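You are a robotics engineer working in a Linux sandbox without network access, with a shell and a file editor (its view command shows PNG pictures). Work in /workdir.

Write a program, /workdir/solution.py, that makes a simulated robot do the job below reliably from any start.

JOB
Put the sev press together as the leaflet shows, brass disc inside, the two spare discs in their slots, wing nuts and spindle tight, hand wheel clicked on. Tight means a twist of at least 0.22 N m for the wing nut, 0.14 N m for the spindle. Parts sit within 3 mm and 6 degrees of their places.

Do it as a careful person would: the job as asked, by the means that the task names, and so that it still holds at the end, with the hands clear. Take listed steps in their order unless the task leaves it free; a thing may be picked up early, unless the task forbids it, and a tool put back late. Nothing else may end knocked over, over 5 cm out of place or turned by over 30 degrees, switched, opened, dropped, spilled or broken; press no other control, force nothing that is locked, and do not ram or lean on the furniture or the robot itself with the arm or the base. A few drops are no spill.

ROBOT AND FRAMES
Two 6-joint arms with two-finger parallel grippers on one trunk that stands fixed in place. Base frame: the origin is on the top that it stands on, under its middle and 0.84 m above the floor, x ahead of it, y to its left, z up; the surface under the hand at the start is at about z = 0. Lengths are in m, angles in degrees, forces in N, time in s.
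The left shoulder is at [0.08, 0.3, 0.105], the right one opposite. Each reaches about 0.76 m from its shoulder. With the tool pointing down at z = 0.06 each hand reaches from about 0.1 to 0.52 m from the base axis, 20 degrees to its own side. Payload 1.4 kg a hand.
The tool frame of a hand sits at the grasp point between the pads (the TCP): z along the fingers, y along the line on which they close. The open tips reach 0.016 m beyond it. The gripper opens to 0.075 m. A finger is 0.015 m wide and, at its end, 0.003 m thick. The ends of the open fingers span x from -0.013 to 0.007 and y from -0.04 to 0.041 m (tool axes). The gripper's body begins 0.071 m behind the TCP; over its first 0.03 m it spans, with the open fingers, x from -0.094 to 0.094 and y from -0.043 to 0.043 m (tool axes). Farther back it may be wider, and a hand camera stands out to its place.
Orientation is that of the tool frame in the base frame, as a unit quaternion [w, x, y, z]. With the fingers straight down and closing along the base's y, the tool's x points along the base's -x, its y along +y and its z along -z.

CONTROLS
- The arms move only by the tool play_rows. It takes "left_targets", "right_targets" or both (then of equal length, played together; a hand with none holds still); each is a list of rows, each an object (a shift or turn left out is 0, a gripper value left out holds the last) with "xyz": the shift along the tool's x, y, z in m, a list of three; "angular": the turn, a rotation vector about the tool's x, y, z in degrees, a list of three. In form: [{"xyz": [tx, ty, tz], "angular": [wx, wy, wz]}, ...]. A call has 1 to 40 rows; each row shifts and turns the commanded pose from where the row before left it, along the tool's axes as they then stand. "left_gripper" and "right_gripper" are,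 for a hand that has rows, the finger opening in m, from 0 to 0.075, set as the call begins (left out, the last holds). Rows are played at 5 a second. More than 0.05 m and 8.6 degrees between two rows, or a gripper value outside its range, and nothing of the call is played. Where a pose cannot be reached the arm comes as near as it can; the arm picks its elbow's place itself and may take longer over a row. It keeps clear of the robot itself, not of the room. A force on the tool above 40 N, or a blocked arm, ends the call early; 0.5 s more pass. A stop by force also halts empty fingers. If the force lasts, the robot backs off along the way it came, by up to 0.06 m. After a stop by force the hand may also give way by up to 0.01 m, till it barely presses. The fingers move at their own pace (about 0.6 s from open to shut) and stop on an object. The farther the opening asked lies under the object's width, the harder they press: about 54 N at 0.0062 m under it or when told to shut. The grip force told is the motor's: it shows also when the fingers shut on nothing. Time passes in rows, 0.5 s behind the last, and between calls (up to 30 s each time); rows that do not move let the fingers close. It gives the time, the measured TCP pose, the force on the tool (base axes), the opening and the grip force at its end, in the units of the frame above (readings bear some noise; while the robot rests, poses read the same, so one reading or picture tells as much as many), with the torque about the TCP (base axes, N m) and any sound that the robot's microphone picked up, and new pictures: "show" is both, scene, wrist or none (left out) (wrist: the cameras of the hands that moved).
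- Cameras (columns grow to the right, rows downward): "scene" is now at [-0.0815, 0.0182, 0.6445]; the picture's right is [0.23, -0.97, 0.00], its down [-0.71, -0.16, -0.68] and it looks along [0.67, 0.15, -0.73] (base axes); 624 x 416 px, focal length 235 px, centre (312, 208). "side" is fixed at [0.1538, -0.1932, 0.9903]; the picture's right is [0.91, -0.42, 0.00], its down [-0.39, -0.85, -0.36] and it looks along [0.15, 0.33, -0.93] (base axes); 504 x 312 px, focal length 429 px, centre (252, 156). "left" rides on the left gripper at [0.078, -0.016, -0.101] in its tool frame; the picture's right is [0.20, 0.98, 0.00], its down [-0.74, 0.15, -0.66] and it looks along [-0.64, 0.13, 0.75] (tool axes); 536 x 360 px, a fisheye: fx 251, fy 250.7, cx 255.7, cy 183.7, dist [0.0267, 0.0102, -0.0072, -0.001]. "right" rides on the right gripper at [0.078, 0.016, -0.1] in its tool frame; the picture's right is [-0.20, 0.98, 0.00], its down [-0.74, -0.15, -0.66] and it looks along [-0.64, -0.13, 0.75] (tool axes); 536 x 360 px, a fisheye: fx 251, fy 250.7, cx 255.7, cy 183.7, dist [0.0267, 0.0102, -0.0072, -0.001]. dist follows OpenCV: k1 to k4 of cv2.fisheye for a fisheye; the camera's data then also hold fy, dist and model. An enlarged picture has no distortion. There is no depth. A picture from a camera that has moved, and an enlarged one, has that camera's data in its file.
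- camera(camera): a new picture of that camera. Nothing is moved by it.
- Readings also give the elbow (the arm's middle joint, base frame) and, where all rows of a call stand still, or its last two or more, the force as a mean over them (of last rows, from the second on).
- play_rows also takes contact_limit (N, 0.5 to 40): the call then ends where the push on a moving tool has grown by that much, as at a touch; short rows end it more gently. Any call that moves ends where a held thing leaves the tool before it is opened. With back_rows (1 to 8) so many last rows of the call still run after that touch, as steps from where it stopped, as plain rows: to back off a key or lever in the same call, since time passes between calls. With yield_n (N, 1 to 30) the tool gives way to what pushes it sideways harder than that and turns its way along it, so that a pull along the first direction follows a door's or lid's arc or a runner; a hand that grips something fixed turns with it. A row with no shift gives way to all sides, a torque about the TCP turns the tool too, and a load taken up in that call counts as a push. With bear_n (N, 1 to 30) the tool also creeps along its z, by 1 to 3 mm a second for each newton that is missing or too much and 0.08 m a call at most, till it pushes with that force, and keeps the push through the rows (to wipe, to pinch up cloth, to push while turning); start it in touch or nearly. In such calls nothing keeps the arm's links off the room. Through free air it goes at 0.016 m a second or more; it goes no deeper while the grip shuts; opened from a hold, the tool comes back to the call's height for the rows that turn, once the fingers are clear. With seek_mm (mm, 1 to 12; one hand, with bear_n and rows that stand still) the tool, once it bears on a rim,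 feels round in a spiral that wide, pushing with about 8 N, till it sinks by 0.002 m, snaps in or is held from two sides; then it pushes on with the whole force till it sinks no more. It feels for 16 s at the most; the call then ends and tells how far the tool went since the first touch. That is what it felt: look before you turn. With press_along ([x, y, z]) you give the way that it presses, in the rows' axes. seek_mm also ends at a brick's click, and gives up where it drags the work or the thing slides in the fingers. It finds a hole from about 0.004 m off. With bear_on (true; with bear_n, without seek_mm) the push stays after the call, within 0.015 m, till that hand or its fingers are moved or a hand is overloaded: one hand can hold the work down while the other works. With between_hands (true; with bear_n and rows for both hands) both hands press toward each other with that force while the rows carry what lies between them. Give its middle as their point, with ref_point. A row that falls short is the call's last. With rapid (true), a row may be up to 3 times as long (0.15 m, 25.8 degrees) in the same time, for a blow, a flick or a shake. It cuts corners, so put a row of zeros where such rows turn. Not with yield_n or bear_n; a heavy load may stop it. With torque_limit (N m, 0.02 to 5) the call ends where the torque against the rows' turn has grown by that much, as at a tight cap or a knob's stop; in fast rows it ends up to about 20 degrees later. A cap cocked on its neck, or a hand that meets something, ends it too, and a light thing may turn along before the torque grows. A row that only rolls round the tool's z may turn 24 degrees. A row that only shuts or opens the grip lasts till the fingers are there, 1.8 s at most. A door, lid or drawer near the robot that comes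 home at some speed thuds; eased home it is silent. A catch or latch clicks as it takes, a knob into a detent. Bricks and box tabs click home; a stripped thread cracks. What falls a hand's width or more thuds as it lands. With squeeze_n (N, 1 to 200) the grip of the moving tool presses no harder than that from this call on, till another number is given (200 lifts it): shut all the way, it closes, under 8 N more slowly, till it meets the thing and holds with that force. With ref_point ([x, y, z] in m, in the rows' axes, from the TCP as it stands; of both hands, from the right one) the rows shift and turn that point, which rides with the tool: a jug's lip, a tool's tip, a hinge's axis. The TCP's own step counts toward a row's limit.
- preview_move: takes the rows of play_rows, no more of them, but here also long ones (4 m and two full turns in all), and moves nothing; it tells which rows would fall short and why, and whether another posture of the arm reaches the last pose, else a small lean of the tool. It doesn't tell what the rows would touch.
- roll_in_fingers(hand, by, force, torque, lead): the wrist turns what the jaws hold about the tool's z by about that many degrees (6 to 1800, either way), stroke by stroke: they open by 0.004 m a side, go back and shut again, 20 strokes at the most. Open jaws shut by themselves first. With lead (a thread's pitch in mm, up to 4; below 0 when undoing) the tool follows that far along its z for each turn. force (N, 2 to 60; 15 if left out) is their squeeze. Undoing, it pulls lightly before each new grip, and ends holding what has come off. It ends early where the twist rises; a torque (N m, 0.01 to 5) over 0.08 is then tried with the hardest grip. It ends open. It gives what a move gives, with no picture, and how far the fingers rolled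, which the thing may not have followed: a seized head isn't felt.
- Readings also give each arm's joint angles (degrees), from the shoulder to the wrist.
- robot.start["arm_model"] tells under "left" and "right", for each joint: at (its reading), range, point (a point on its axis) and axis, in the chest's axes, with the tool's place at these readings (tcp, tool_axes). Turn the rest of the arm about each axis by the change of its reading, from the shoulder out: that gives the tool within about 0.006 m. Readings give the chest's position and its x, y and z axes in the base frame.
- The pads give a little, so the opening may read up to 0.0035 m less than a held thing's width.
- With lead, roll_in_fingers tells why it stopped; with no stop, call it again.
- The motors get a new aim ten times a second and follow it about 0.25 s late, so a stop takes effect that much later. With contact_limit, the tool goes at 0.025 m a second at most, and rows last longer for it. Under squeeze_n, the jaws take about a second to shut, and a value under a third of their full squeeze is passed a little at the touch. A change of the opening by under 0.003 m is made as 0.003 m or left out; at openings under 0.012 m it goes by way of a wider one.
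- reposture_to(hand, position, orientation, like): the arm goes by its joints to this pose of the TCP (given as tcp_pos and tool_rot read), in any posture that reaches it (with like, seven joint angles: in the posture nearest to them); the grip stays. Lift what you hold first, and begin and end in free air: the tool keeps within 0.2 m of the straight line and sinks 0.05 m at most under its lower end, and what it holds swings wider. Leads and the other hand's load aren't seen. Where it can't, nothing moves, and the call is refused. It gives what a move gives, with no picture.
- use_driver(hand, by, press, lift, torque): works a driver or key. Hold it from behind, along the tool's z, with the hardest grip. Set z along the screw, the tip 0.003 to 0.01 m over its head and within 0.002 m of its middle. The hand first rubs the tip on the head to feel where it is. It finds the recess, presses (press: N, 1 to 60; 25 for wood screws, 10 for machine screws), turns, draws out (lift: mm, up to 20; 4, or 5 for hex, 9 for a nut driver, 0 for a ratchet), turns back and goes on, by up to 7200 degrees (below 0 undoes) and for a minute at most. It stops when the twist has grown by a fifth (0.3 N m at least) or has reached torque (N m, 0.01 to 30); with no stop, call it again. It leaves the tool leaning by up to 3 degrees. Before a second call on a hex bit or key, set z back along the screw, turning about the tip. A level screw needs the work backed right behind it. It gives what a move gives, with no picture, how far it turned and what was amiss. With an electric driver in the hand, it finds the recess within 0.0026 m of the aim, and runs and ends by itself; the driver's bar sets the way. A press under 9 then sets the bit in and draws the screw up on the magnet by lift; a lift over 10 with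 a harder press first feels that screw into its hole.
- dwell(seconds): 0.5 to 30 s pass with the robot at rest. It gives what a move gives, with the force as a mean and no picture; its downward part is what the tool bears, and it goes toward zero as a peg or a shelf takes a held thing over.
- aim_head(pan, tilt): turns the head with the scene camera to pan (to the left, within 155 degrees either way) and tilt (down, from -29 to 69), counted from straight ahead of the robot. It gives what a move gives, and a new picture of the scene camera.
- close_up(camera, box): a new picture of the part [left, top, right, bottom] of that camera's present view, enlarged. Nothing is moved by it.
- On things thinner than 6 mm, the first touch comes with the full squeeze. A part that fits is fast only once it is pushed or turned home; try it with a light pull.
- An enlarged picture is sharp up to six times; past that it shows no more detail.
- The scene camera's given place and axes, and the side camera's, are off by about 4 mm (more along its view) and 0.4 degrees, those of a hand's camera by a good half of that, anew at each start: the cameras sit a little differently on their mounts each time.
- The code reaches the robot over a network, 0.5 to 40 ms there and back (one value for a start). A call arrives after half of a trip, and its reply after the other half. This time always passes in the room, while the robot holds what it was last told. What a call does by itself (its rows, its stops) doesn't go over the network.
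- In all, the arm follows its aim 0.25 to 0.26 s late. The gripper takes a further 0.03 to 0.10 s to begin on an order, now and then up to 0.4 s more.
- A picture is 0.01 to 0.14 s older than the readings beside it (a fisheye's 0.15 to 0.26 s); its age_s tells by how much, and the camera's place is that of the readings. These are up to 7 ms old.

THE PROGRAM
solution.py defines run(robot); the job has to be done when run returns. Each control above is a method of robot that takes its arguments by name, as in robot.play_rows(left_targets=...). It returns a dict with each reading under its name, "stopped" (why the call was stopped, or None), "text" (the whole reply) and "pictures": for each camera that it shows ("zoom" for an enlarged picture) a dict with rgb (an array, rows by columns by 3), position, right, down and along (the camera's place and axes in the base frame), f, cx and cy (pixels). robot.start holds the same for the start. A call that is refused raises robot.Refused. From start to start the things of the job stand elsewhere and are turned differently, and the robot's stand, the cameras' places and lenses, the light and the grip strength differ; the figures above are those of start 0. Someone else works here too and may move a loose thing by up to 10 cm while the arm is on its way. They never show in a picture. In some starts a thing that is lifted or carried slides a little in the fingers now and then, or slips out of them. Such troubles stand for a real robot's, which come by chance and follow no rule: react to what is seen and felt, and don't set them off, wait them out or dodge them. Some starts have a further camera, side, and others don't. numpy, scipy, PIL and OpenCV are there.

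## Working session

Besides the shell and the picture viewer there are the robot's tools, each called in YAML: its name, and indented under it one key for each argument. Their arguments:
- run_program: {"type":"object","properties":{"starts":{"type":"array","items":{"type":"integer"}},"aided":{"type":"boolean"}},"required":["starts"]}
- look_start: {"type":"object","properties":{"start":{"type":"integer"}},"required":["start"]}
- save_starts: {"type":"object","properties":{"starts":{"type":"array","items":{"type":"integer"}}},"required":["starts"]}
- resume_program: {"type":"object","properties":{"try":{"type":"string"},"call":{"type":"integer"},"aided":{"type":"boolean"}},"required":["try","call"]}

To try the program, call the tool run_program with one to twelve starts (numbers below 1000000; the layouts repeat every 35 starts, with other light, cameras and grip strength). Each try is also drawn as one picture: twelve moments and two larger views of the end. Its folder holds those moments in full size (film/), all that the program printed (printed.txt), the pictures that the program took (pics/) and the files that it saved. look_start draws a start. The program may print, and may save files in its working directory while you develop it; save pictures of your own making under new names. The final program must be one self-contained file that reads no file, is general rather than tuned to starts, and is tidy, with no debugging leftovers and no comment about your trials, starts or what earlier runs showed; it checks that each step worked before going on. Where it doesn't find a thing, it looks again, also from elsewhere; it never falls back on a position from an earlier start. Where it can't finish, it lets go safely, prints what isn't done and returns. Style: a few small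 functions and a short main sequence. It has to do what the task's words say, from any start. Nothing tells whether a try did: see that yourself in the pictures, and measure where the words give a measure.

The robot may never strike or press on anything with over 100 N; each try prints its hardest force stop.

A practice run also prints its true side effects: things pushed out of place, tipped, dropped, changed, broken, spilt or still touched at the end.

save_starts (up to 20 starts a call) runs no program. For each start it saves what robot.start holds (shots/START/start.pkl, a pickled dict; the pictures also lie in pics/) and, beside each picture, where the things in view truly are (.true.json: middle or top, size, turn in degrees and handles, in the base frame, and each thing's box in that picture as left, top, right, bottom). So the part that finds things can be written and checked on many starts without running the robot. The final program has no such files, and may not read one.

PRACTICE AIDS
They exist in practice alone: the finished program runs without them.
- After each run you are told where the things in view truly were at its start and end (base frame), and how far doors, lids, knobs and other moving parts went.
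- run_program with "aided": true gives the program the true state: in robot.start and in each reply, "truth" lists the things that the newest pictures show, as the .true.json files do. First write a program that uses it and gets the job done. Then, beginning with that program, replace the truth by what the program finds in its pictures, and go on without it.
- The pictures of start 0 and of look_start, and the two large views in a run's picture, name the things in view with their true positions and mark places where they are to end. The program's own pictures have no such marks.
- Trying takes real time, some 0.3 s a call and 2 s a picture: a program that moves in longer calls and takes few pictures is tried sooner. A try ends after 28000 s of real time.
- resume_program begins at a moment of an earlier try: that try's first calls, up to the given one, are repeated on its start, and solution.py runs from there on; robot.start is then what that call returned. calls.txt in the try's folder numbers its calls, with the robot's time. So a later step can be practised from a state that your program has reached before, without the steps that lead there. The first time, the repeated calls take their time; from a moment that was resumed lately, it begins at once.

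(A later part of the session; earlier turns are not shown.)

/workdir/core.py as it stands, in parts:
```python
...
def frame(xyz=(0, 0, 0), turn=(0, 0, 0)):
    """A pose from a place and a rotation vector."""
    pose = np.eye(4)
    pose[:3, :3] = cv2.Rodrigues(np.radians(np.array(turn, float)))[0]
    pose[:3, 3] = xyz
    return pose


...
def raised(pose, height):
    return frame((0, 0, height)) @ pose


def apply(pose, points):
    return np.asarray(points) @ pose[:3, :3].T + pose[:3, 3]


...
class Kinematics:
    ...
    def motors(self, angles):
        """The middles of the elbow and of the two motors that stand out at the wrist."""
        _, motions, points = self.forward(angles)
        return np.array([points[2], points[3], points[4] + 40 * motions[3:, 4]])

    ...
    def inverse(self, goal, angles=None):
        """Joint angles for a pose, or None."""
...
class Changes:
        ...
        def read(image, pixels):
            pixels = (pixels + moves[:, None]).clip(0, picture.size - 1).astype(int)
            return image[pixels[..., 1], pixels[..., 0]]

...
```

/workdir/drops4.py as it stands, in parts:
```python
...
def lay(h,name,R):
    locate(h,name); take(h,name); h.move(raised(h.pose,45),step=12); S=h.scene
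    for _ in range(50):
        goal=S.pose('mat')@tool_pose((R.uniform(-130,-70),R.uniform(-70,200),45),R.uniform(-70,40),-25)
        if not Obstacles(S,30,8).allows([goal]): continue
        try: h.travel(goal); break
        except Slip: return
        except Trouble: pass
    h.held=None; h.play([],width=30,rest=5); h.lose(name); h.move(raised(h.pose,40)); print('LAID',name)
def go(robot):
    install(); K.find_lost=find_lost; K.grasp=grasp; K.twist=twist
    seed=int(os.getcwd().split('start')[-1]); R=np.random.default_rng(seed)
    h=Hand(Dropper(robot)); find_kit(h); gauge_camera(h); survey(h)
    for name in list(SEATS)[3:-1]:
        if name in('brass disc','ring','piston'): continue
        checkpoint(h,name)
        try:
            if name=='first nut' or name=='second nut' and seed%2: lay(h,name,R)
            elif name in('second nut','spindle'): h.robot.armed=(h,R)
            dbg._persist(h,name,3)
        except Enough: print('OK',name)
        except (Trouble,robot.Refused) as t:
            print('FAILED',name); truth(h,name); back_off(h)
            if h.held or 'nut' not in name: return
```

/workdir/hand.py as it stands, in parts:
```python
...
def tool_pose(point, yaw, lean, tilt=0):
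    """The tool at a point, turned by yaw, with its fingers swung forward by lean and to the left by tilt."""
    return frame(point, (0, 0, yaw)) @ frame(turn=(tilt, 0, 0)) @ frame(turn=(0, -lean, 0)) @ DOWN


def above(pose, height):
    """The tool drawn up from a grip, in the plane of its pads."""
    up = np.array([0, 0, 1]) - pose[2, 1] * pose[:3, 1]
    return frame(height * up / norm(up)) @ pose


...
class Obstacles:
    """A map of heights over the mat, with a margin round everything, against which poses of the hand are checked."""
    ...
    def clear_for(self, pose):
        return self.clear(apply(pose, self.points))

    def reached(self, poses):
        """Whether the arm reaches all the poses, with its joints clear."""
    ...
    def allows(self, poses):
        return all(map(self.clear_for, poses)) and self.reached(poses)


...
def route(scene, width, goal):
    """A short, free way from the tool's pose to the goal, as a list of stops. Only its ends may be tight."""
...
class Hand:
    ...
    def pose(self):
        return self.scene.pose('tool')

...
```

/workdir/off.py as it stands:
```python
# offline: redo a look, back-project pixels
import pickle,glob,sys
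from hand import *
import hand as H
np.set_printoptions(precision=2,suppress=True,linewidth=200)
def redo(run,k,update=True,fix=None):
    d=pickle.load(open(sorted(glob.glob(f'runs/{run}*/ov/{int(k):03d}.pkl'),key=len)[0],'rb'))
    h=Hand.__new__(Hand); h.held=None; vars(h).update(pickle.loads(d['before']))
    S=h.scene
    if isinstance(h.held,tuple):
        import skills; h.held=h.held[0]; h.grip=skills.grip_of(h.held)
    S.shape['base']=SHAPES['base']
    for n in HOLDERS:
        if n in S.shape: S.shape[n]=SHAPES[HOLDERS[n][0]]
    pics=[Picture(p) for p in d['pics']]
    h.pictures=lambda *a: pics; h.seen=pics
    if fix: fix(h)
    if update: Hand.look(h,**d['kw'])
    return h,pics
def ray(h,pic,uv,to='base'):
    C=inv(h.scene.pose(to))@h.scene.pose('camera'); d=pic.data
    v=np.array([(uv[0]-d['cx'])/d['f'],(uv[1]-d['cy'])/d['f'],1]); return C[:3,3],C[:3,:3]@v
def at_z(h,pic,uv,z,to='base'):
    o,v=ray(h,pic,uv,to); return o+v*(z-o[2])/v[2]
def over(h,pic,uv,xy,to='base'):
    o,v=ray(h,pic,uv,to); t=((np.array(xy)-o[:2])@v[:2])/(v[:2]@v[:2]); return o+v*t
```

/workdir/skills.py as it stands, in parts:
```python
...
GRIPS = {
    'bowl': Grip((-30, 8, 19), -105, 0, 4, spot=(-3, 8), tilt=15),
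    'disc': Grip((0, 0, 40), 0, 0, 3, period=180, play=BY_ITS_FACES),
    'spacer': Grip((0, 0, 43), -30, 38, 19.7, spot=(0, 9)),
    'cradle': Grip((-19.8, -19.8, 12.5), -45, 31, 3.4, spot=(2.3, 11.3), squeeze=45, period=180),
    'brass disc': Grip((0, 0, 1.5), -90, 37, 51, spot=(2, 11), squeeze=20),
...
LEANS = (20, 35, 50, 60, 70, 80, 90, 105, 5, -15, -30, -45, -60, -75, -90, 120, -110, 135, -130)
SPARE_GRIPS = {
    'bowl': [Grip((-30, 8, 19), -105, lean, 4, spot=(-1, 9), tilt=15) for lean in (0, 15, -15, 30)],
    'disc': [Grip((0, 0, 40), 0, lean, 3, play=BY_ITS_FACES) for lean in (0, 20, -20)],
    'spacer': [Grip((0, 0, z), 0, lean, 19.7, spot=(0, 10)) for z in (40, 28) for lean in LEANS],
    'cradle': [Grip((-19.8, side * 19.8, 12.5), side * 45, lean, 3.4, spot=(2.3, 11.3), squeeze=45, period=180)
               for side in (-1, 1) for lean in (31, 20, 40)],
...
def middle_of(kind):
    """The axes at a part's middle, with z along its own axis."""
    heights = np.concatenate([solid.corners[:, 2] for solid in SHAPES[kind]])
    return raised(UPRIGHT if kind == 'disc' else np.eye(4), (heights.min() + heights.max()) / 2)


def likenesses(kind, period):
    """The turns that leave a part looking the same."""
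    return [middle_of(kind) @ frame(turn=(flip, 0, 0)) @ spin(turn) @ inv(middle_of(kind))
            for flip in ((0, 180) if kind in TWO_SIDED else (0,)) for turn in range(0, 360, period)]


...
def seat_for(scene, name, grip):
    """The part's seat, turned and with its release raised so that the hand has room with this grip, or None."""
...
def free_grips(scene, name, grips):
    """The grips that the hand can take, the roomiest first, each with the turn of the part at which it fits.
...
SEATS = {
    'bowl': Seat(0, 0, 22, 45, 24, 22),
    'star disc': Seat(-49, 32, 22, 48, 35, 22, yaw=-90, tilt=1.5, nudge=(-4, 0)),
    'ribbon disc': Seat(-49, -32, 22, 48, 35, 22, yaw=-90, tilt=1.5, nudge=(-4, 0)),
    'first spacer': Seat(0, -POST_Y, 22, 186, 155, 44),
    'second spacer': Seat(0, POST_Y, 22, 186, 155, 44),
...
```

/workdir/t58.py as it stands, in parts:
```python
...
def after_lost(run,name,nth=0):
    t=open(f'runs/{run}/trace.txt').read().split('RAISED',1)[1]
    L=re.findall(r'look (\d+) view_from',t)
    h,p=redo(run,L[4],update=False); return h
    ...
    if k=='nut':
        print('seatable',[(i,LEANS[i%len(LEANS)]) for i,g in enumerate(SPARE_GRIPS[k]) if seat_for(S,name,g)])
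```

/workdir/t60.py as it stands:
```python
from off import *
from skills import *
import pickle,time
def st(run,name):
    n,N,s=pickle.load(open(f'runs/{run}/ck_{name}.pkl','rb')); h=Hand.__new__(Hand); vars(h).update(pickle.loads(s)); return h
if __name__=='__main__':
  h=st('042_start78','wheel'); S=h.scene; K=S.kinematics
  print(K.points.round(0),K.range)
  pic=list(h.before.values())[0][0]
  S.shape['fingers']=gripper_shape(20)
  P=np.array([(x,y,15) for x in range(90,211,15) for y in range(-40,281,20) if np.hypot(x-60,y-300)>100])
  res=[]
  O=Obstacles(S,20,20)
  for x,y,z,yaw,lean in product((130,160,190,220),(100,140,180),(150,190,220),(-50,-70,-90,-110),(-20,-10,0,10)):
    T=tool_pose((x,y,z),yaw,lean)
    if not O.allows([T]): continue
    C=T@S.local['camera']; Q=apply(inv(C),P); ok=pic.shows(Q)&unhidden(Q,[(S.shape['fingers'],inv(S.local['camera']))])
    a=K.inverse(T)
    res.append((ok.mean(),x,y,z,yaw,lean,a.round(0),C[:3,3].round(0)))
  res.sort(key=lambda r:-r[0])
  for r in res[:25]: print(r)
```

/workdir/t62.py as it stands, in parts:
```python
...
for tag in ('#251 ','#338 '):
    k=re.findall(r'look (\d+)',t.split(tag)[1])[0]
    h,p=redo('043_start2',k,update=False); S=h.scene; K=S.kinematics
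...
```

run_program:
  starts: [9,10,11,12,13,15]
  aided: true

```text
start 9: the program ran to its end; ended at 466 s after 484 calls; force stops 0; side effects: none; picture: runs/044_start9/film.png
truly, at the start (base frame, m): press base middle [0.345, 0.062, 0.092], turned -87.0 degrees; catch bowl middle [0.216, 0.35, 0.021], turned -87.0 degrees; black spacer middle [0.3, 0.36, 0.033], turned -87.0 degrees; black spacer middle [0.303, 0.305, 0.033], turned -87.0 degrees; disc cradle middle [0.454, 0.304, 0.026], turned -87.0 degrees; brass sev disc middle [0.372, 0.369, 0.018], turned -87.0 degrees; steel star disc middle [0.387, 0.2, 0.033], turned -177.0 degrees; copper ribbon disc middle [0.384, 0.24, 0.033], turned -177.0 degrees; red sealing ring middle [0.376, 0.3, 0.018], turned -87.0 degrees; brass barrel middle [0.221, 0.25, 0.043], turned -87.0 degrees; piston middle [0.219, 0.173, 0.035], turned -87.0 degrees; top bridge middle [0.467, 0.074, 0.025], turned -87.0 degrees; wing nut middle [0.227, 0.03, 0.018], turned 3.0 degrees; wing nut middle [0.23, -0.02, 0.018], turned 3.0 degrees; spindle middle [0.307, 0.245, 0.039], turned -87.0 degrees; black hand wheel middle [0.223, 0.097, 0.02], turned -87.0 degrees
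truly, at the end (base frame, m): press base middle [0.345, 0.062, 0.092], turned -87.0 degrees; catch bowl middle [0.216, 0.35, 0.021], turned -87.0 degrees; black spacer middle [0.35, 0.124, 0.047], turned -115.0 degrees; black spacer middle [0.356, 0.0, 0.047], turned -122.0 degrees; disc cradle middle [0.352, 0.063, 0.081], turned -87.0 degrees; brass sev disc middle [0.372, 0.369, 0.018], turned -87.0 degrees; steel star disc middle [0.387, 0.2, 0.033], turned -177.0 degrees; copper ribbon disc middle [0.384, 0.24, 0.033], turned -177.0 degrees; red sealing ring middle [0.376, 0.299, 0.018], turned -87.0 degrees; brass barrel middle [0.353, 0.064, 0.113], turned -128.0 degrees; piston middle [0.219, 0.173, 0.035], turned -87.0 degrees; top bridge middle [0.353, 0.062, 0.164], turned -87.0 degrees; wing nut middle [0.349, 0.125, 0.178], turned 105.0 degrees; wing nut middle [0.356, 0.001, 0.178], turned 90.0 degrees; spindle middle [0.353, 0.062, 0.182], turned 24.0 degrees; black hand wheel middle [0.223, 0.097, 0.02], turned -87.0 degrees
LAID first nut
 found [-128 -24 18] tilt 0 #268 L52 18s
OK first nut
LAID second nut
 found [-127 -74 18] tilt 0 #349 L67 16s
OK second nut
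DROP spindle row 4/13
spindle: it has slipped from the fingers
 found [-77 160 38] tilt 0 #438 L82 17s
OK spindle

start 10: the program ran to its end; ended at 480 s after 453 calls; force stops 0; side effects: none; picture: runs/044_start10/film.png
truly, at the start (base frame, m): press base middle [0.337, 0.177, 0.092], turned -96.0 degrees; catch bowl middle [0.258, 0.483, 0.021], turned -96.0 degrees; black spacer middle [0.343, 0.478, 0.033], turned -96.0 degrees; black spacer middle [0.337, 0.424, 0.033], turned -96.0 degrees; disc cradle middle [0.485, 0.397, 0.026], turned -96.0 degrees; brass sev disc middle [0.415, 0.476, 0.018], turned -96.0 degrees; steel star disc middle [0.401, 0.306, 0.033], turned 174.0 degrees; copper ribbon disc middle [0.406, 0.346, 0.033], turned 174.0 degrees; red sealing ring middle [0.407, 0.406, 0.018], turned -96.0 degrees; brass barrel middle [0.247, 0.383, 0.043], turned -96.0 degrees; piston middle [0.232, 0.308, 0.035], turned -96.0 degrees; top bridge middle [0.46, 0.169, 0.025], turned -96.0 degrees; wing nut middle [0.216, 0.165, 0.018], turned -6.0 degrees; wing nut middle [0.211, 0.116, 0.018], turned -6.0 degrees; spindle middle [0.33, 0.364, 0.039], turned -96.0 degrees; black hand wheel middle [0.223, 0.232, 0.02], turned -96.0 degrees
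truly, at the end (base frame, m): press base middle [0.337, 0.177, 0.092], turned -96.0 degrees; catch bowl middle [0.258, 0.483, 0.021], turned -96.0 degrees; black spacer middle [0.352, 0.238, 0.047], turned 158.0 degrees; black spacer middle [0.338, 0.114, 0.047], turned -133.0 degrees; disc cradle middle [0.345, 0.176, 0.081], turned -96.0 degrees; brass sev disc middle [0.415, 0.476, 0.018], turned -96.0 degrees; steel star disc middle [0.401, 0.306, 0.033], turned 174.0 degrees; copper ribbon disc middle [0.406, 0.346, 0.033], turned 174.0 degrees; red sealing ring middle [0.407, 0.406, 0.018], turned -96.0 degrees; brass barrel middle [0.344, 0.176, 0.113], turned -146.0 degrees; piston middle [0.232, 0.308, 0.035], turned -96.0 degrees; top bridge middle [0.344, 0.176, 0.164], turned -96.0 degrees; wing nut middle [0.338, 0.115, 0.179], turned -170.0 degrees; wing nut middle [0.309, 0.113, 0.032], turned -14.0 degrees; spindle middle [0.427, 0.191, 0.022], turned -94.0 degrees; black hand wheel middle [0.223, 0.232, 0.02], turned -96.0 degrees
first spacer: it has moved in the fingers
FAILED first nut
  true [([238, 145, 18], 0), ([211, 116, 18], 0)] est [203 171 20]
DROP second nut row 7/9
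second nut: it has slipped from the fingers
 found [-103 -43 18] tilt 0 #296 L58 62s
 spare lean 20 w34.4 169
OK second nut
DROP spindle row 13/14
spindle: it has slipped from the fingers
 found [1 -0 38] tilt 0 #410 L77 26s
spindle: the spindle is not in sight
 found [1 -0 38] tilt 0 #452 L83 40s
spindle: the spindle is not in sight
FAILED spindle
  true [([427, 191, 22], 82)] est [332 183 38]

start 11: the program ran to its end; ended at 441 s after 446 calls; force stops 0; side effects: none; picture: runs/044_start11/film.png
truly, at the start (base frame, m): press base middle [0.354, 0.124, 0.092], turned -88.0 degrees; catch bowl middle [0.23, 0.414, 0.021], turned -88.0 degrees; black spacer middle [0.314, 0.423, 0.033], turned -88.0 degrees; black spacer middle [0.317, 0.368, 0.033], turned -88.0 degrees; disc cradle middle [0.467, 0.364, 0.026], turned -88.0 degrees; brass sev disc middle [0.386, 0.431, 0.018], turned -88.0 degrees; steel star disc middle [0.398, 0.261, 0.033], turned -178.0 degrees; copper ribbon disc middle [0.396, 0.301, 0.033], turned -178.0 degrees; red sealing ring middle [0.389, 0.361, 0.018], turned -88.0 degrees; brass barrel middle [0.234, 0.314, 0.043], turned -88.0 degrees; piston middle [0.23, 0.237, 0.035], turned -88.0 degrees; top bridge middle [0.476, 0.134, 0.025], turned -88.0 degrees; wing nut middle [0.236, 0.094, 0.018], turned 2.0 degrees; wing nut middle [0.238, 0.044, 0.018], turned 2.0 degrees; spindle middle [0.319, 0.308, 0.039], turned -88.0 degrees; black hand wheel middle [0.233, 0.161, 0.02], turned -88.0 degrees
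truly, at the end (base frame, m): press base middle [0.354, 0.124, 0.092], turned -88.0 degrees; catch bowl middle [0.23, 0.414, 0.021], turned -88.0 degrees; black spacer middle [0.359, 0.186, 0.047], turned -127.0 degrees; black spacer middle [0.365, 0.063, 0.047], turned -117.0 degrees; disc cradle middle [0.362, 0.124, 0.081], turned -88.0 degrees; brass sev disc middle [0.386, 0.431, 0.018], turned -88.0 degrees; steel star disc middle [0.398, 0.261, 0.033], turned -178.0 degrees; copper ribbon disc middle [0.396, 0.301, 0.033], turned -178.0 degrees; red sealing ring middle [0.389, 0.361, 0.018], turned -88.0 degrees; brass barrel middle [0.362, 0.124, 0.113], turned -97.0 degrees; piston middle [0.23, 0.237, 0.035], turned -88.0 degrees; top bridge middle [0.362, 0.123, 0.164], turned -88.0 degrees; wing nut middle [0.359, 0.186, 0.178], turned 114.0 degrees; wing nut middle [0.364, 0.063, 0.178], turned 96.0 degrees; spindle middle [0.266, 0.171, 0.022], turned -116.0 degrees; black hand wheel middle [0.245, 0.141, 0.02], turned -86.0 degrees
LAID first nut
 found [-128 -20 18] tilt 1 #269 L56 43s
OK first nut
LAID second nut
 found [-129 -73 18] tilt 0 #356 L72 13s
OK second nut
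DROP spindle row 7/12
spindle: it has slipped from the fingers
 found [-94 51 22] tilt 92 #443 L87 22s
spindle: no room to take the spindle
spindle: no room to take the spindle
FAILED spindle
  true [([266, 171, 22], 92)] est [251 171 23]

start 12: the program ran to its end; ended at 500 s after 458 calls; force stops 0; side effects: none; picture: runs/044_start12/film.png
truly, at the start (base frame, m): press base middle [0.365, 0.19, 0.092], turned -90.0 degrees; catch bowl middle [0.255, 0.486, 0.021], turned -90.0 degrees; black spacer middle [0.34, 0.49, 0.033], turned -90.0 degrees; black spacer middle [0.339, 0.435, 0.033], turned -90.0 degrees; disc cradle middle [0.489, 0.424, 0.026], turned -90.0 degrees; brass sev disc middle [0.412, 0.494, 0.018], turned -90.0 degrees; steel star disc middle [0.416, 0.324, 0.033], turned 180.0 degrees; copper ribbon disc middle [0.416, 0.364, 0.033], turned 180.0 degrees; red sealing ring middle [0.411, 0.424, 0.018], turned -90.0 degrees; brass barrel middle [0.254, 0.386, 0.043], turned -90.0 degrees; piston middle [0.247, 0.309, 0.035], turned -90.0 degrees; top bridge middle [0.488, 0.194, 0.025], turned -90.0 degrees; wing nut middle [0.246, 0.166, 0.018], turned 0.0 degrees; wing nut middle [0.245, 0.116, 0.018], turned 0.0 degrees; spindle middle [0.339, 0.375, 0.039], turned -90.0 degrees; black hand wheel middle [0.246, 0.233, 0.02], turned -90.0 degrees
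truly, at the end (base frame, m): press base middle [0.365, 0.19, 0.092], turned -90.0 degrees; catch bowl middle [0.255, 0.485, 0.021], turned -90.0 degrees; black spacer middle [0.373, 0.252, 0.047], turned 180.0 degrees; black spacer middle [0.372, 0.127, 0.047], turned -123.0 degrees; disc cradle middle [0.373, 0.189, 0.081], turned -91.0 degrees; brass sev disc middle [0.412, 0.494, 0.018], turned -90.0 degrees; steel star disc middle [0.416, 0.324, 0.033], turned 180.0 degrees; copper ribbon disc middle [0.416, 0.364, 0.033], turned 180.0 degrees; red sealing ring middle [0.411, 0.424, 0.018], turned -90.0 degrees; brass barrel middle [0.374, 0.19, 0.113], turned -131.0 degrees; piston middle [0.241, 0.313, 0.035], turned -91.0 degrees; top bridge middle [0.373, 0.191, 0.164], turned -91.0 degrees; wing nut middle [0.373, 0.252, 0.178], turned 126.0 degrees; wing nut middle [0.372, 0.128, 0.178], turned 106.0 degrees; spindle middle [0.262, 0.284, 0.022], turned 140.0 degrees; black hand wheel middle [0.243, 0.232, 0.02], turned -91.0 degrees
LAID first nut
 found [-125 -8 18] tilt 0 #273 L53 79s
OK first nut
DROP second nut row 4/9
second nut: it has slipped from the fingers
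 found [-104 -73 18] tilt 0 #357 L68 23s
OK second nut
DROP spindle row 9/14
spindle: it has slipped from the fingers
 found [-111 93 22] tilt 90 #455 L89 17s
spindle: no room to take the spindle
spindle: no room to take the spindle
FAILED spindle
  true [([262, 284, 22], 91)] est [262 285 21]

start 13: the program ran to its end; ended at 517 s after 500 calls; force stops 0; side effects: none; picture: runs/044_start13/film.png
truly, at the start (base frame, m): press base middle [0.337, 0.175, 0.092], turned -90.0 degrees; catch bowl middle [0.228, 0.471, 0.021], turned -90.0 degrees; black spacer middle [0.313, 0.475, 0.033], turned -90.0 degrees; black spacer middle [0.312, 0.42, 0.033], turned -90.0 degrees; disc cradle middle [0.462, 0.409, 0.026], turned -90.0 degrees; brass sev disc middle [0.385, 0.479, 0.018], turned -90.0 degrees; steel star disc middle [0.388, 0.309, 0.033], turned 180.0 degrees; copper ribbon disc middle [0.388, 0.349, 0.033], turned 179.0 degrees; red sealing ring middle [0.384, 0.409, 0.018], turned -90.0 degrees; brass barrel middle [0.227, 0.371, 0.043], turned -90.0 degrees; piston middle [0.219, 0.294, 0.035], turned -90.0 degrees; top bridge middle [0.46, 0.179, 0.025], turned -90.0 degrees; wing nut middle [0.218, 0.151, 0.018], turned 0.0 degrees; wing nut middle [0.217, 0.101, 0.018], turned 0.0 degrees; spindle middle [0.312, 0.36, 0.039], turned -90.0 degrees; black hand wheel middle [0.218, 0.218, 0.02], turned -90.0 degrees
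truly, at the end (base frame, m): press base middle [0.338, 0.174, 0.092], turned -91.0 degrees; catch bowl middle [0.228, 0.47, 0.021], turned -90.0 degrees; black spacer middle [0.346, 0.237, 0.047], turned 176.0 degrees; black spacer middle [0.345, 0.113, 0.047], turned -119.0 degrees; disc cradle middle [0.346, 0.175, 0.081], turned -90.0 degrees; brass sev disc middle [0.385, 0.479, 0.018], turned -90.0 degrees; steel star disc middle [0.388, 0.309, 0.033], turned 180.0 degrees; copper ribbon disc middle [0.389, 0.349, 0.033], turned 180.0 degrees; red sealing ring middle [0.384, 0.409, 0.018], turned -90.0 degrees; brass barrel middle [0.346, 0.175, 0.113], turned -120.0 degrees; piston middle [0.219, 0.293, 0.035], turned -90.0 degrees; top bridge middle [0.346, 0.173, 0.164], turned -91.0 degrees; wing nut middle [0.346, 0.236, 0.178], turned 112.0 degrees; wing nut middle [0.345, 0.112, 0.178], turned 100.0 degrees; spindle middle [0.346, 0.173, 0.182], turned 30.0 degrees; black hand wheel middle [0.219, 0.217, 0.02], turned -90.0 degrees
LAID first nut
 found [-129 -24 18] tilt 0 #259 L52 19s
OK first nut
LAID second nut
 found [-129 -72 18] tilt 0 #340 L67 14s
second nut: the second nut is not where it was thought to be
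 found [-103 -21 18] tilt 0 #368 L72 29s
OK second nut
DROP spindle row 8/14
spindle: it has slipped from the fingers
 found [-60 67 52] tilt 1 #453 L87 28s
OK spindle

start 15: the program ran to its end; ended at 475 s after 462 calls; force stops 0; side effects: none; picture: runs/044_start15/film.png
truly, at the start (base frame, m): press base middle [0.348, 0.189, 0.092], turned -91.0 degrees; catch bowl middle [0.24, 0.485, 0.021], turned -91.0 degrees; black spacer middle [0.325, 0.489, 0.033], turned -91.0 degrees; black spacer middle [0.324, 0.434, 0.033], turned -91.0 degrees; disc cradle middle [0.474, 0.423, 0.026], turned -91.0 degrees; brass sev disc middle [0.397, 0.494, 0.018], turned -91.0 degrees; steel star disc middle [0.4, 0.324, 0.033], turned 179.0 degrees; copper ribbon disc middle [0.4, 0.364, 0.033], turned 179.0 degrees; red sealing ring middle [0.396, 0.424, 0.018], turned -91.0 degrees; brass barrel middle [0.239, 0.385, 0.043], turned -91.0 degrees; piston middle [0.231, 0.308, 0.035], turned -91.0 degrees; top bridge middle [0.472, 0.193, 0.025], turned -91.0 degrees; wing nut middle [0.229, 0.165, 0.018], turned -1.0 degrees; wing nut middle [0.229, 0.115, 0.018], turned -1.0 degrees; spindle middle [0.323, 0.374, 0.039], turned -91.0 degrees; black hand wheel middle [0.23, 0.232, 0.02], turned -91.0 degrees
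truly, at the end (base frame, m): press base middle [0.349, 0.189, 0.092], turned -91.0 degrees; catch bowl middle [0.24, 0.485, 0.021], turned -91.0 degrees; black spacer middle [0.358, 0.251, 0.047], turned 172.0 degrees; black spacer middle [0.357, 0.127, 0.047], turned -122.0 degrees; disc cradle middle [0.356, 0.189, 0.081], turned -90.0 degrees; brass sev disc middle [0.397, 0.493, 0.018], turned -91.0 degrees; steel star disc middle [0.4, 0.323, 0.033], turned 179.0 degrees; copper ribbon disc middle [0.4, 0.363, 0.033], turned 179.0 degrees; red sealing ring middle [0.396, 0.423, 0.018], turned -91.0 degrees; brass barrel middle [0.356, 0.19, 0.113], turned -129.0 degrees; piston middle [0.231, 0.308, 0.035], turned -91.0 degrees; top bridge middle [0.357, 0.189, 0.164], turned -90.0 degrees; wing nut middle [0.357, 0.251, 0.179], turned 35.0 degrees; wing nut middle [0.356, 0.127, 0.178], turned 102.0 degrees; spindle middle [0.279, 0.296, 0.022], turned -26.0 degrees; black hand wheel middle [0.23, 0.232, 0.02], turned -91.0 degrees
LAID first nut
 found [-118 -5 18] tilt 0 #279 L53 36s
 spare lean -15 w14.4 169
OK first nut
LAID second nut
 found [-127 -74 18] tilt 0 #374 L70 13s
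OK second nut
DROP spindle row 5/14
spindle: it has slipped from the fingers
 found [-78 107 22] tilt 90 #459 L86 22s
spindle: no room to take the spindle
spindle: no room to take the spindle
FAILED spindle
  true [([279, 296, 22], 91)] est [264 296 22]
```

```bash
cd /workdir; awk '/===== first nut/,/===== second nut/' runs/044_start10/trace.txt | cut -c1-230 | tail -n 8; cat > t65.py <<'E'
from t60 import *
import re
def last(run):
    k=re.findall(r'look (\d+)',open(f'runs/{run}/trace.txt').read())[-1]; return redo(run,k)[0]
def why(S,name,kind,w):
    part=S.pose(name); O=Obstacles(S,w,0,[name])
    for i,g in enumerate(SPARE_GRIPS[kind]):
        best=None
        for same in likenesses(kind,g.period):
            T=part@same@g.tool
            if abs(T[2,1])<.4 and T[2,2]<-.5:
                P=apply(O.to_mat,apply(T,O.points)); c=np.rint(P[:,:2]/2+300).astype(int); d=P[:,2]-O.heights[c[:,0],c[:,1]]; k=d.argmin()
                r=(d[k].round(1),LEANS[i%19],'z',T[:3,2].round(2),'x',T[:3,0].round(2),O.points[k].round(0),P[k].round(0),'reach',O.reached([T]),O.reached([above(T,45)]))
                if not best or r[0]>best[0]: best=r
        if best: print(*best)
if __name__=='__main__':
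  for run in ('044_start11','044_start12','044_start15'):
    h=last(run); S=h.scene
    for n in ('piston','bowl','star disc','ribbon disc','ring','brass disc'): S.put(n,'base',SEATS[n].pose,STANDING)
    print(run,(S.local['spindle']@middle_of('spindle'))[:3,3],'axis',S.local['spindle'][:3,2])
    G=list(free_grips(S,'spindle',SPARE_GRIPS['spindle'])); print([(LEANS[SPARE_GRIPS['spindle'].index(g)],seat_for(S,'spindle',g) is not None) for g,_ in G])
    if not G: why(S,'spindle','spindle',42.7)
  print('seatable',[LEANS[i] for i,g in enumerate(SPARE_GRIPS['spindle']) if seat_for(S,'spindle',g)])
E
python t65.py
```

```text
===== first nut 246 real 316
#247 t224 travel n9 tool [-99.3 139.2 180.6 30.2 167.6 -3.1] miss [0.5 -0.4 0.4] w20.4/0 F[0.1 0.6 0.7] Tz-0.03   
   look 49 view_from first nut fit 0.81 base 0.63 at [-126.9 -24.9 7.9 0.1 -0.0 0.0] 
#249 t227 travel n7 tool [-130.7 -23.6 73.7 -0.7 152.0 0.3] miss [1.1 1.4 1.3] w30.4/0 F[1.5 0.2 1.1] Tz-0.01   
   look 50 grasp first nut fit 0.27 base 0.72 at [-126.3 -25.2 7.9 0.1 0.0 0.4] 
===== second nut 252 real 324
044_start11 [-93.68  50.59  22.23] axis [-0.87  0.49 -0.03]
[]
-21.0 35 z [ 0.7  -0.45 -0.55] x [ 0.53 -0.17  0.83] [-94. -49. -62.] [-176.  149.  -24.] reach False False
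-13.2 50 z [ 0.54 -0.39 -0.74] x [ 0.7  -0.29  0.66] [-5. 14. 14.] [-109.   43.   16.] reach False False
-13.0 60 z [ 0.41 -0.34 -0.85] x [ 0.78 -0.35  0.52] [-5. 14. 14.] [-110.   43.   16.] reach False False
-12.6 70 z [ 0.27 -0.27 -0.92] x [ 0.84 -0.4   0.37] [-5. 14. 14.] [-111.   44.   17.] reach False False
-22.6 80 z [ 0.36  0.25 -0.9 ] x [ 0.83 -0.52  0.19] [-5. 24. 14.] [-115.   40.    7.] reach False False
-36.1 90 z [ 0.21  0.33 -0.92] x [ 0.88 -0.47  0.03] [107. -18. -93.] [-23. -17. 126.] reach False False
-71.0 105 z [-0.03  0.45 -0.89] x [ 0.91 -0.37 -0.21] [102. -23. -93.] [  1. -12. 101.] reach False False
-14.6 -45 z [ 0.6  -0.42 -0.68] x [-0.65  0.25 -0.72] [  7. -14.  14.] [-110.   43.   15.] reach True False
-14.0 -60 z [ 0.41 -0.34 -0.85] x [-0.78  0.35 -0.52] [  7. -14.  14.] [-112.   44.   15.] reach True False
-23.4 -75 z [ 0.43  0.2  -0.88] x [-0.8   0.54 -0.26] [  7. -24.  14.] [-116.   41.    6.] reach True True
-64.8 -90 z [ 0.21  0.33 -0.92] x [-0.88  0.47 -0.03] [-94.  19. -62.] [-27.   0.  98.] reach True True
-100.2 120 z [-0.26  0.53 -0.81] x [ 0.87 -0.24 -0.44] [ 88. -13. -93.] [  5. -11.  72.] reach False False
-115.2 -110 z [-0.11  0.48 -0.87] x [-0.9   0.33  0.29] [-94. -26. -62.] [-23. -33.  47.] reach False False
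-133.5 135 z [-0.48  0.57 -0.67] x [ 0.77 -0.1  -0.63] [101.  -5. -93.] [ 25. -12.  29.] reach False False
-159.1 -130 z [-0.59  0.21 -0.78] x [-0.65  0.44  0.62] [-53.  43. -48.] [-13.  56.  29.] reach True False
044_start12 [-111.32   93.3    21.86] axis [ 0.63  0.77 -0.  ]
[(60, True), (70, True), (80, True), (90, True), (135, False), (120, False), (-110, False), (105, True), (-90, False)]
044_start15 [-78.24 106.6   21.55] axis [-0.44 -0.9  -0.01]
[(90, True), (-90, False), (-110, False), (70, True), (80, True), (-45, True), (-60, True), (-75, True)]
seatable [20, 35, 50, 60, 70, 80, 90, -30, -45, -60, -75]
```

```bash
cd /workdir && python - <<'E'
s=open('drops4.py').read()
s=s.replace("""    for _ in range(50):
        goal=S.pose('mat')@tool_pose((R.uniform(-130,-70),R.uniform(-70,200),45),R.uniform(-70,40),-25)
        if not Obstacles(S,30,8).allows([goal]): continue""","""    O=Obstacles(S,30,8)
    for _ in range(900):
        goal=S.pose('mat')@tool_pose((R.uniform(-140,-90),R.choice([R.uniform(-80,-30),R.uniform(100,200)]),R.uniform(48,60)),R.uniform(-80,40),R.uniform(10,30),R.choice([-52,52]))
        if not O.allows([goal]): continue""")
s=s.replace("if name in('brass disc','ring','piston'): continue","if name in('brass disc','ring','spindle'): continue")
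s=s.replace("if name=='first nut' or name=='second nut' and seed%2: lay(h,name,R)","if 'nut' in name: lay(h,name,R)")
s=s.replace("dbg._persist(h,name,3)","K.check_seat=lambda *a:0; dbg._persist(h,name,3)")
open('drops4.py','w').write(s)
E
python - <<'E'
from t60 import *
h=st('044_start12','first nut'); S=h.scene; S.put('piston','base',SEATS['piston'].pose,STANDING); S.put('first nut','tool',inv(GRIPS['nut'].tool),STANDING); O=Obstacles(S,30,8); R=np.random.default_rng(0)
print(sum(O.allows([S.pose('mat')@tool_pose((R.uniform(-140,-90),R.choice([R.uniform(-80,-30),R.uniform(100,200)]),R.uniform(48,60)),R.uniform(-80,40),R.uniform(10,30),R.choice([-52,52]))]) for _ in range(300)))
E
```

```text
50
```

run_program:
  starts: [16,17,18,19]
  aided: true

```text
start 16: the program ran to its end; ended at 530 s after 466 calls; force stops 0; side effects: none; picture: runs/045_start16/film.png
truly, at the start (base frame, m): press base middle [0.351, 0.187, 0.092], turned -89.0 degrees; catch bowl middle [0.234, 0.48, 0.021], turned -89.0 degrees; black spacer middle [0.319, 0.486, 0.033], turned -89.0 degrees; black spacer middle [0.32, 0.431, 0.033], turned -89.0 degrees; disc cradle middle [0.47, 0.423, 0.026], turned -89.0 degrees; brass sev disc middle [0.391, 0.492, 0.018], turned -89.0 degrees; steel star disc middle [0.399, 0.322, 0.033], turned -179.0 degrees; copper ribbon disc middle [0.398, 0.362, 0.033], turned -179.0 degrees; red sealing ring middle [0.392, 0.422, 0.018], turned -89.0 degrees; brass barrel middle [0.236, 0.38, 0.043], turned -89.0 degrees; piston middle [0.23, 0.303, 0.035], turned -89.0 degrees; top bridge middle [0.474, 0.194, 0.025], turned -89.0 degrees; wing nut middle [0.232, 0.16, 0.018], turned 1.0 degrees; wing nut middle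 [0.233, 0.11, 0.018], turned 1.0 degrees; spindle middle [0.321, 0.371, 0.039], turned -89.0 degrees; black hand wheel middle [0.231, 0.227, 0.02], turned -89.0 degrees
truly, at the end (base frame, m): press base middle [0.351, 0.187, 0.092], turned -89.0 degrees; catch bowl middle [0.235, 0.48, 0.021], turned -89.0 degrees; black spacer middle [0.359, 0.249, 0.047], turned 172.0 degrees; black spacer middle [0.36, 0.124, 0.047], turned -118.0 degrees; disc cradle middle [0.36, 0.186, 0.081], turned -89.0 degrees; brass sev disc middle [0.391, 0.492, 0.018], turned -89.0 degrees; steel star disc middle [0.399, 0.322, 0.033], turned -179.0 degrees; copper ribbon disc middle [0.398, 0.362, 0.033], turned -179.0 degrees; red sealing ring middle [0.392, 0.422, 0.018], turned -89.0 degrees; brass barrel middle [0.36, 0.186, 0.113], turned -129.0 degrees; top bridge middle [0.36, 0.187, 0.164], turned -89.0 degrees; wing nut middle [0.358, 0.249, 0.179], turned 32.0 degrees; wing nut middle [0.36, 0.125, 0.179], turned -168.0 degrees; spindle middle [0.321, 0.371, 0.039], turned -89.0 degrees; black hand wheel middle [0.231, 0.227, 0.02], turned -89.0 degrees; steel cashew bowl middle [0.27, -0.355, 0.02], turned -90.0 degrees
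LAID first nut
 found [-75 -62 18] tilt 0 #285 L51 79s
first nut: the first nut is not in sight
 found [-81 -61 18] tilt 0 #311 L55 33s
 spare lean 35 w34.4 169
OK first nut
LAID second nut
 found [-120 90 18] tilt 0 #411 L72 27s
 spare lean 20 w34.4 169
OK second nut

start 17: the program ran to its end; ended at 465 s after 460 calls; force stops 0; side effects: none; picture: runs/045_start17/film.png
truly, at the start (base frame, m): press base middle [0.36, 0.132, 0.092], turned -87.0 degrees; catch bowl middle [0.231, 0.42, 0.021], turned -87.0 degrees; black spacer middle [0.316, 0.43, 0.033], turned -87.0 degrees; black spacer middle [0.319, 0.375, 0.033], turned -87.0 degrees; disc cradle middle [0.47, 0.373, 0.026], turned -87.0 degrees; brass sev disc middle [0.388, 0.439, 0.018], turned -87.0 degrees; steel star disc middle [0.402, 0.269, 0.033], turned -177.0 degrees; copper ribbon disc middle [0.4, 0.309, 0.033], turned -177.0 degrees; red sealing ring middle [0.392, 0.369, 0.018], turned -87.0 degrees; brass barrel middle [0.237, 0.32, 0.043], turned -87.0 degrees; piston middle [0.235, 0.243, 0.035], turned -87.0 degrees; top bridge middle [0.483, 0.144, 0.025], turned -87.0 degrees; wing nut middle [0.243, 0.1, 0.018], turned 3.0 degrees; wing nut middle [0.245, 0.05, 0.018], turned 3.0 degrees; spindle middle [0.323, 0.315, 0.039], turned -87.0 degrees; black hand wheel middle [0.239, 0.167, 0.02], turned -87.0 degrees
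truly, at the end (base frame, m): press base middle [0.36, 0.132, 0.092], turned -87.0 degrees; catch bowl middle [0.232, 0.42, 0.021], turned -87.0 degrees; black spacer middle [0.365, 0.194, 0.047], turned -136.0 degrees; black spacer middle [0.372, 0.07, 0.047], turned -117.0 degrees; disc cradle middle [0.369, 0.132, 0.081], turned -87.0 degrees; brass sev disc middle [0.388, 0.439, 0.018], turned -87.0 degrees; steel star disc middle [0.402, 0.269, 0.033], turned -177.0 degrees; copper ribbon disc middle [0.4, 0.309, 0.033], turned -177.0 degrees; red sealing ring middle [0.392, 0.369, 0.018], turned -87.0 degrees; brass barrel middle [0.369, 0.132, 0.113], turned -146.0 degrees; piston middle [0.372, 0.126, 0.102], turned -130.0 degrees; top bridge middle [0.369, 0.132, 0.164], turned -87.0 degrees; wing nut middle [0.364, 0.194, 0.178], turned 113.0 degrees; wing nut middle [0.201, 0.196, 0.013], turned -65.0 degrees; spindle middle [0.323, 0.315, 0.039], turned -87.0 degrees; black hand wheel middle [0.239, 0.167, 0.02], turned -87.0 degrees
LAID first nut
 found [-104 138 18] tilt 0 #276 L50 28s
first nut: the first nut is not where it was thought to be
 found [-13 121 18] tilt 0 #304 L55 28s
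OK first nut
LAID second nut
 found [-162 74 21] tilt 137 #403 L72 60s
second nut: no room to take the second nut
second nut: no room to take the second nut
second nut: no room to take the second nut
FAILED second nut
  true [([364, 194, 178], 0), ([201, 196, 13], 139)] est [319 125 17]

start 18: the program ran to its end; ended at 413 s after 395 calls; force stops 0; side effects: none; picture: runs/045_start18/film.png
truly, at the start (base frame, m): press base middle [0.344, 0.135, 0.092], turned -88.0 degrees; catch bowl middle [0.224, 0.427, 0.021], turned -88.0 degrees; black spacer middle [0.309, 0.435, 0.033], turned -88.0 degrees; black spacer middle [0.31, 0.38, 0.033], turned -88.0 degrees; disc cradle middle [0.46, 0.374, 0.026], turned -88.0 degrees; brass sev disc middle [0.38, 0.442, 0.018], turned -88.0 degrees; steel star disc middle [0.39, 0.272, 0.033], turned -178.0 degrees; copper ribbon disc middle [0.389, 0.312, 0.033], turned -178.0 degrees; red sealing ring middle [0.382, 0.372, 0.018], turned -88.0 degrees; brass barrel middle [0.227, 0.327, 0.043], turned -88.0 degrees; piston middle [0.222, 0.25, 0.035], turned -88.0 degrees; top bridge middle [0.467, 0.144, 0.025], turned -88.0 degrees; wing nut middle [0.226, 0.107, 0.018], turned 2.0 degrees; wing nut middle [0.227, 0.057, 0.018], turned 2.0 degrees; spindle middle [0.312, 0.32, 0.039], turned -88.0 degrees; black hand wheel middle [0.224, 0.174, 0.02], turned -88.0 degrees
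truly, at the end (base frame, m): press base middle [0.344, 0.135, 0.092], turned -88.0 degrees; catch bowl middle [0.224, 0.427, 0.021], turned -88.0 degrees; black spacer middle [0.351, 0.198, 0.047], turned -141.0 degrees; black spacer middle [0.354, 0.073, 0.047], turned -119.0 degrees; disc cradle middle [0.352, 0.135, 0.081], turned -88.0 degrees; brass sev disc middle [0.38, 0.442, 0.018], turned -88.0 degrees; steel star disc middle [0.39, 0.272, 0.033], turned -178.0 degrees; copper ribbon disc middle [0.389, 0.312, 0.033], turned -178.0 degrees; red sealing ring middle [0.382, 0.372, 0.018], turned -88.0 degrees; brass barrel middle [0.352, 0.136, 0.113], turned -99.0 degrees; piston middle [0.358, 0.139, 0.102], turned -139.0 degrees; top bridge middle [0.352, 0.136, 0.164], turned -89.0 degrees; wing nut middle [0.35, 0.198, 0.179], turned -155.0 degrees; wing nut middle [0.258, 0.222, 0.015], turned 43.0 degrees; spindle middle [0.312, 0.32, 0.039], turned -88.0 degrees; black hand wheel middle [0.224, 0.174, 0.02], turned -88.0 degrees
LAID first nut
 found [-120 -61 18] tilt 0 #293 L54 27s
 spare lean 35 w34.4 169
OK first nut
LAID second nut
 found [-92 90 15] tilt 123 #390 L71 33s
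second nut: no room to take the second nut
second nut: no room to take the second nut
second nut: no room to take the second nut
FAILED second nut
  true [([350, 198, 179], 0), ([258, 222, 15], 121)] est [249 221 16]

start 19: the program ran to its end; ended at 485 s after 432 calls; force stops 0; side effects: none; picture: runs/045_start19/film.png
truly, at the start (base frame, m): press base middle [0.341, 0.06, 0.092], turned -89.0 degrees; catch bowl middle [0.224, 0.353, 0.021], turned -89.0 degrees; black spacer middle [0.309, 0.36, 0.033], turned -89.0 degrees; black spacer middle [0.31, 0.305, 0.033], turned -89.0 degrees; disc cradle middle [0.46, 0.297, 0.026], turned -89.0 degrees; brass sev disc middle [0.381, 0.366, 0.018], turned -89.0 degrees; steel star disc middle [0.389, 0.196, 0.033], turned -179.0 degrees; copper ribbon disc middle [0.388, 0.236, 0.033], turned -179.0 degrees; red sealing ring middle [0.382, 0.296, 0.018], turned -89.0 degrees; brass barrel middle [0.226, 0.253, 0.043], turned -89.0 degrees; piston middle [0.22, 0.176, 0.035], turned -89.0 degrees; top bridge middle [0.464, 0.067, 0.025], turned -89.0 degrees; wing nut middle [0.223, 0.033, 0.018], turned 1.0 degrees; wing nut middle [0.223, -0.017, 0.018], turned 1.0 degrees; spindle middle [0.311, 0.245, 0.039], turned -89.0 degrees; black hand wheel middle [0.221, 0.1, 0.02], turned -89.0 degrees
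truly, at the end (base frame, m): press base middle [0.341, 0.06, 0.092], turned -89.0 degrees; catch bowl middle [0.225, 0.356, 0.021], turned -90.0 degrees; black spacer middle [0.348, 0.122, 0.047], turned -126.0 degrees; black spacer middle [0.351, -0.002, 0.047], turned -119.0 degrees; disc cradle middle [0.35, 0.061, 0.081], turned -89.0 degrees; brass sev disc middle [0.381, 0.366, 0.018], turned -89.0 degrees; steel star disc middle [0.389, 0.196, 0.033], turned -179.0 degrees; copper ribbon disc middle [0.388, 0.236, 0.033], turned -179.0 degrees; red sealing ring middle [0.382, 0.296, 0.018], turned -89.0 degrees; brass barrel middle [0.349, 0.061, 0.113], turned -129.0 degrees; piston middle [0.352, 0.061, 0.103], turned -155.0 degrees; top bridge middle [0.35, 0.06, 0.164], turned -89.0 degrees; wing nut middle [0.348, 0.122, 0.178], turned 102.0 degrees; wing nut middle [0.233, -0.003, 0.018], turned 15.0 degrees; spindle middle [0.311, 0.245, 0.039], turned -89.0 degrees; black hand wheel middle [0.244, 0.177, 0.02], turned -75.0 degrees
LAID first nut
 found [-127 153 18] tilt 0 #295 L54 25s
 spare lean -30 w34.4 169
first nut: the fingers have missed the first nut
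 found [-116 157 18] tilt 0 #349 L66 31s
OK first nut
LAID second nut
second nut: no free way
second nut: no free way
second nut: no free way
FAILED second nut
  true [([348, 122, 178], 0), ([233, -3, 18], 0)] est [230 -5 18]
```

```bash
cd /workdir; awk '/===== second nut/,0' runs/045_start19/trace.txt | cut -c1-230 | tail -n 12
```

```text
   look 76 grasp second nut fit 0.62 base 0.61 at [-126.0 -75.0 7.9 0.1 -0.0 0.2] 
#419 t444 grasp n3 tool [-129.4 -79.5 41.0 -0.2 151.9 0.1] miss [1.1 -4.4 1.7] w30.0/0 F[0.8 0.0 -0.2] Tz-0.03   
   look 77 grasp second nut fit 0.65 base 0.67 at [-126.0 -74.9 8.0 0.1 -0.0 0.2] 
#422 t445 approach n1 tool [-131.2 -74.9 31.0 -0.4 152.1 0.8] miss [-1.0 0.5 -1.6] w30.0/0 F[1.3 -1.4 0.8] Tz0.01   
#423 t446 approach n1 tool [-129.2 -75.7 29.4 -0.7 152.0 0.3] miss [1.1 -0.7 0.5] w30.0/0 F[-1.1 1.3 0.0] Tz0.04   
#424 t446 approach n1 tool [-130.8 -74.7 27.2 -0.4 152.0 0.3] miss [-0.6 0.4 -1.0] w30.0/0 F[0.4 -0.8 0.5] Tz-0.01   
#425 t448 grasp n0 tool [-130.4 -75.1 27.2 -0.9 152.0 0.3] miss  w14.0/30 F[0.9 -0.9 1.1] Tz-0.04   
   look 78 grasp second nut fit 0.72 base 0.64 at [-126.0 -75.3 8.4 -0.4 0.2 0.0] inhand [-0.6 -0.0 -0.6 0.5 0.2 0.2]
#428 t450 lay n4 second nut [-127.8 -73.3 49.8 -0.1 0.4 0.0] miss [-1.3 2.2 -3.6] w14.0/31 F[-0.2 0.3 -1.3] Tz0.04   
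#429 t452 travel n7 second nut [-114.1 -64.4 41.3 -52.7 -1.7 12.6] miss [0.1 -2.7 3.0] w14.0/31 F[0.0 -0.5 -0.3] Tz0.02   
#430 t454 lay n0 tool [-121.1 -50.7 52.6 -33.6 135.8 -63.4] miss  w30.0/0 F[0.1 -1.2 -0.2] Tz-0.01   
#431 t455 lay n2 tool [-122.9 -49.0 89.5 -33.7 135.8 -63.7] miss [-1.5 1.9 -3.1] w30.0/0 F[-0.5 0.6 -1.8] Tz-0.01   
```

```bash
cd /workdir && cat > t66.py <<'E'
from t60 import *
h=redo('045_start19',78)[0]; S=h.scene
T=S.pose('base')@frame((-122.9,-49,89.5),(-33.7,135.8,-63.7)); S.put('second nut','mat',frame((-114,-64,8)),MOVED)
S.angles=S.kinematics.inverse(T,S.angles)-S.offsets; print(S.angles, S.kinematics.inverse(T), S.wall, S.kinematics.motors(S.angles+S.offsets).round(0))
for m in (20,12,6,0):
    O=Obstacles(S,30,m); print(m,[(O.clear_for(raised(T,z)),O.reached([raised(T,z)])) for z in (-40,0,20,40,80,120)])
for z in (-40,-20,0,20,40): print(z,S.kinematics.inverse(raised(T,z)))
try: print(len(route(S,30,S.pose('mat')@VIEWS[0])))
except Trouble as t: print(t)
E
python t66.py
```

```text
[ 57.28 -25.75 153.95  -3.57  98.09  83.36] [ 57.97 -25.4  154.03  -3.17  99.17  81.79] 446.83486596131576 [[ 10. 379. 343.]
 [132. 185. 237.]
 [188.  95. 259.]]
20 [(np.False_, False), (np.True_, False), (np.True_, False), (np.True_, False), (np.True_, False), (np.True_, False)]
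12 [(np.False_, True), (np.True_, False), (np.True_, False), (np.True_, False), (np.True_, False), (np.True_, False)]
6 [(np.True_, True), (np.True_, False), (np.True_, False), (np.True_, False), (np.True_, False), (np.True_, False)]
0 [(np.True_, True), (np.True_, False), (np.True_, False), (np.True_, False), (np.True_, False), (np.True_, False)]
-40 [ 57.97 -17.65 160.54 -17.42  99.17  81.79]
-20 [ 57.97 -22.06 157.45  -9.92  99.17  81.79]
0 [ 57.97 -25.4  154.03  -3.17  99.17  81.79]
20 [ 57.97 -27.83 150.34   2.96  99.17  81.79]
40 [ 57.97 -29.51 146.42   8.56  99.17  81.79]
no free way
```

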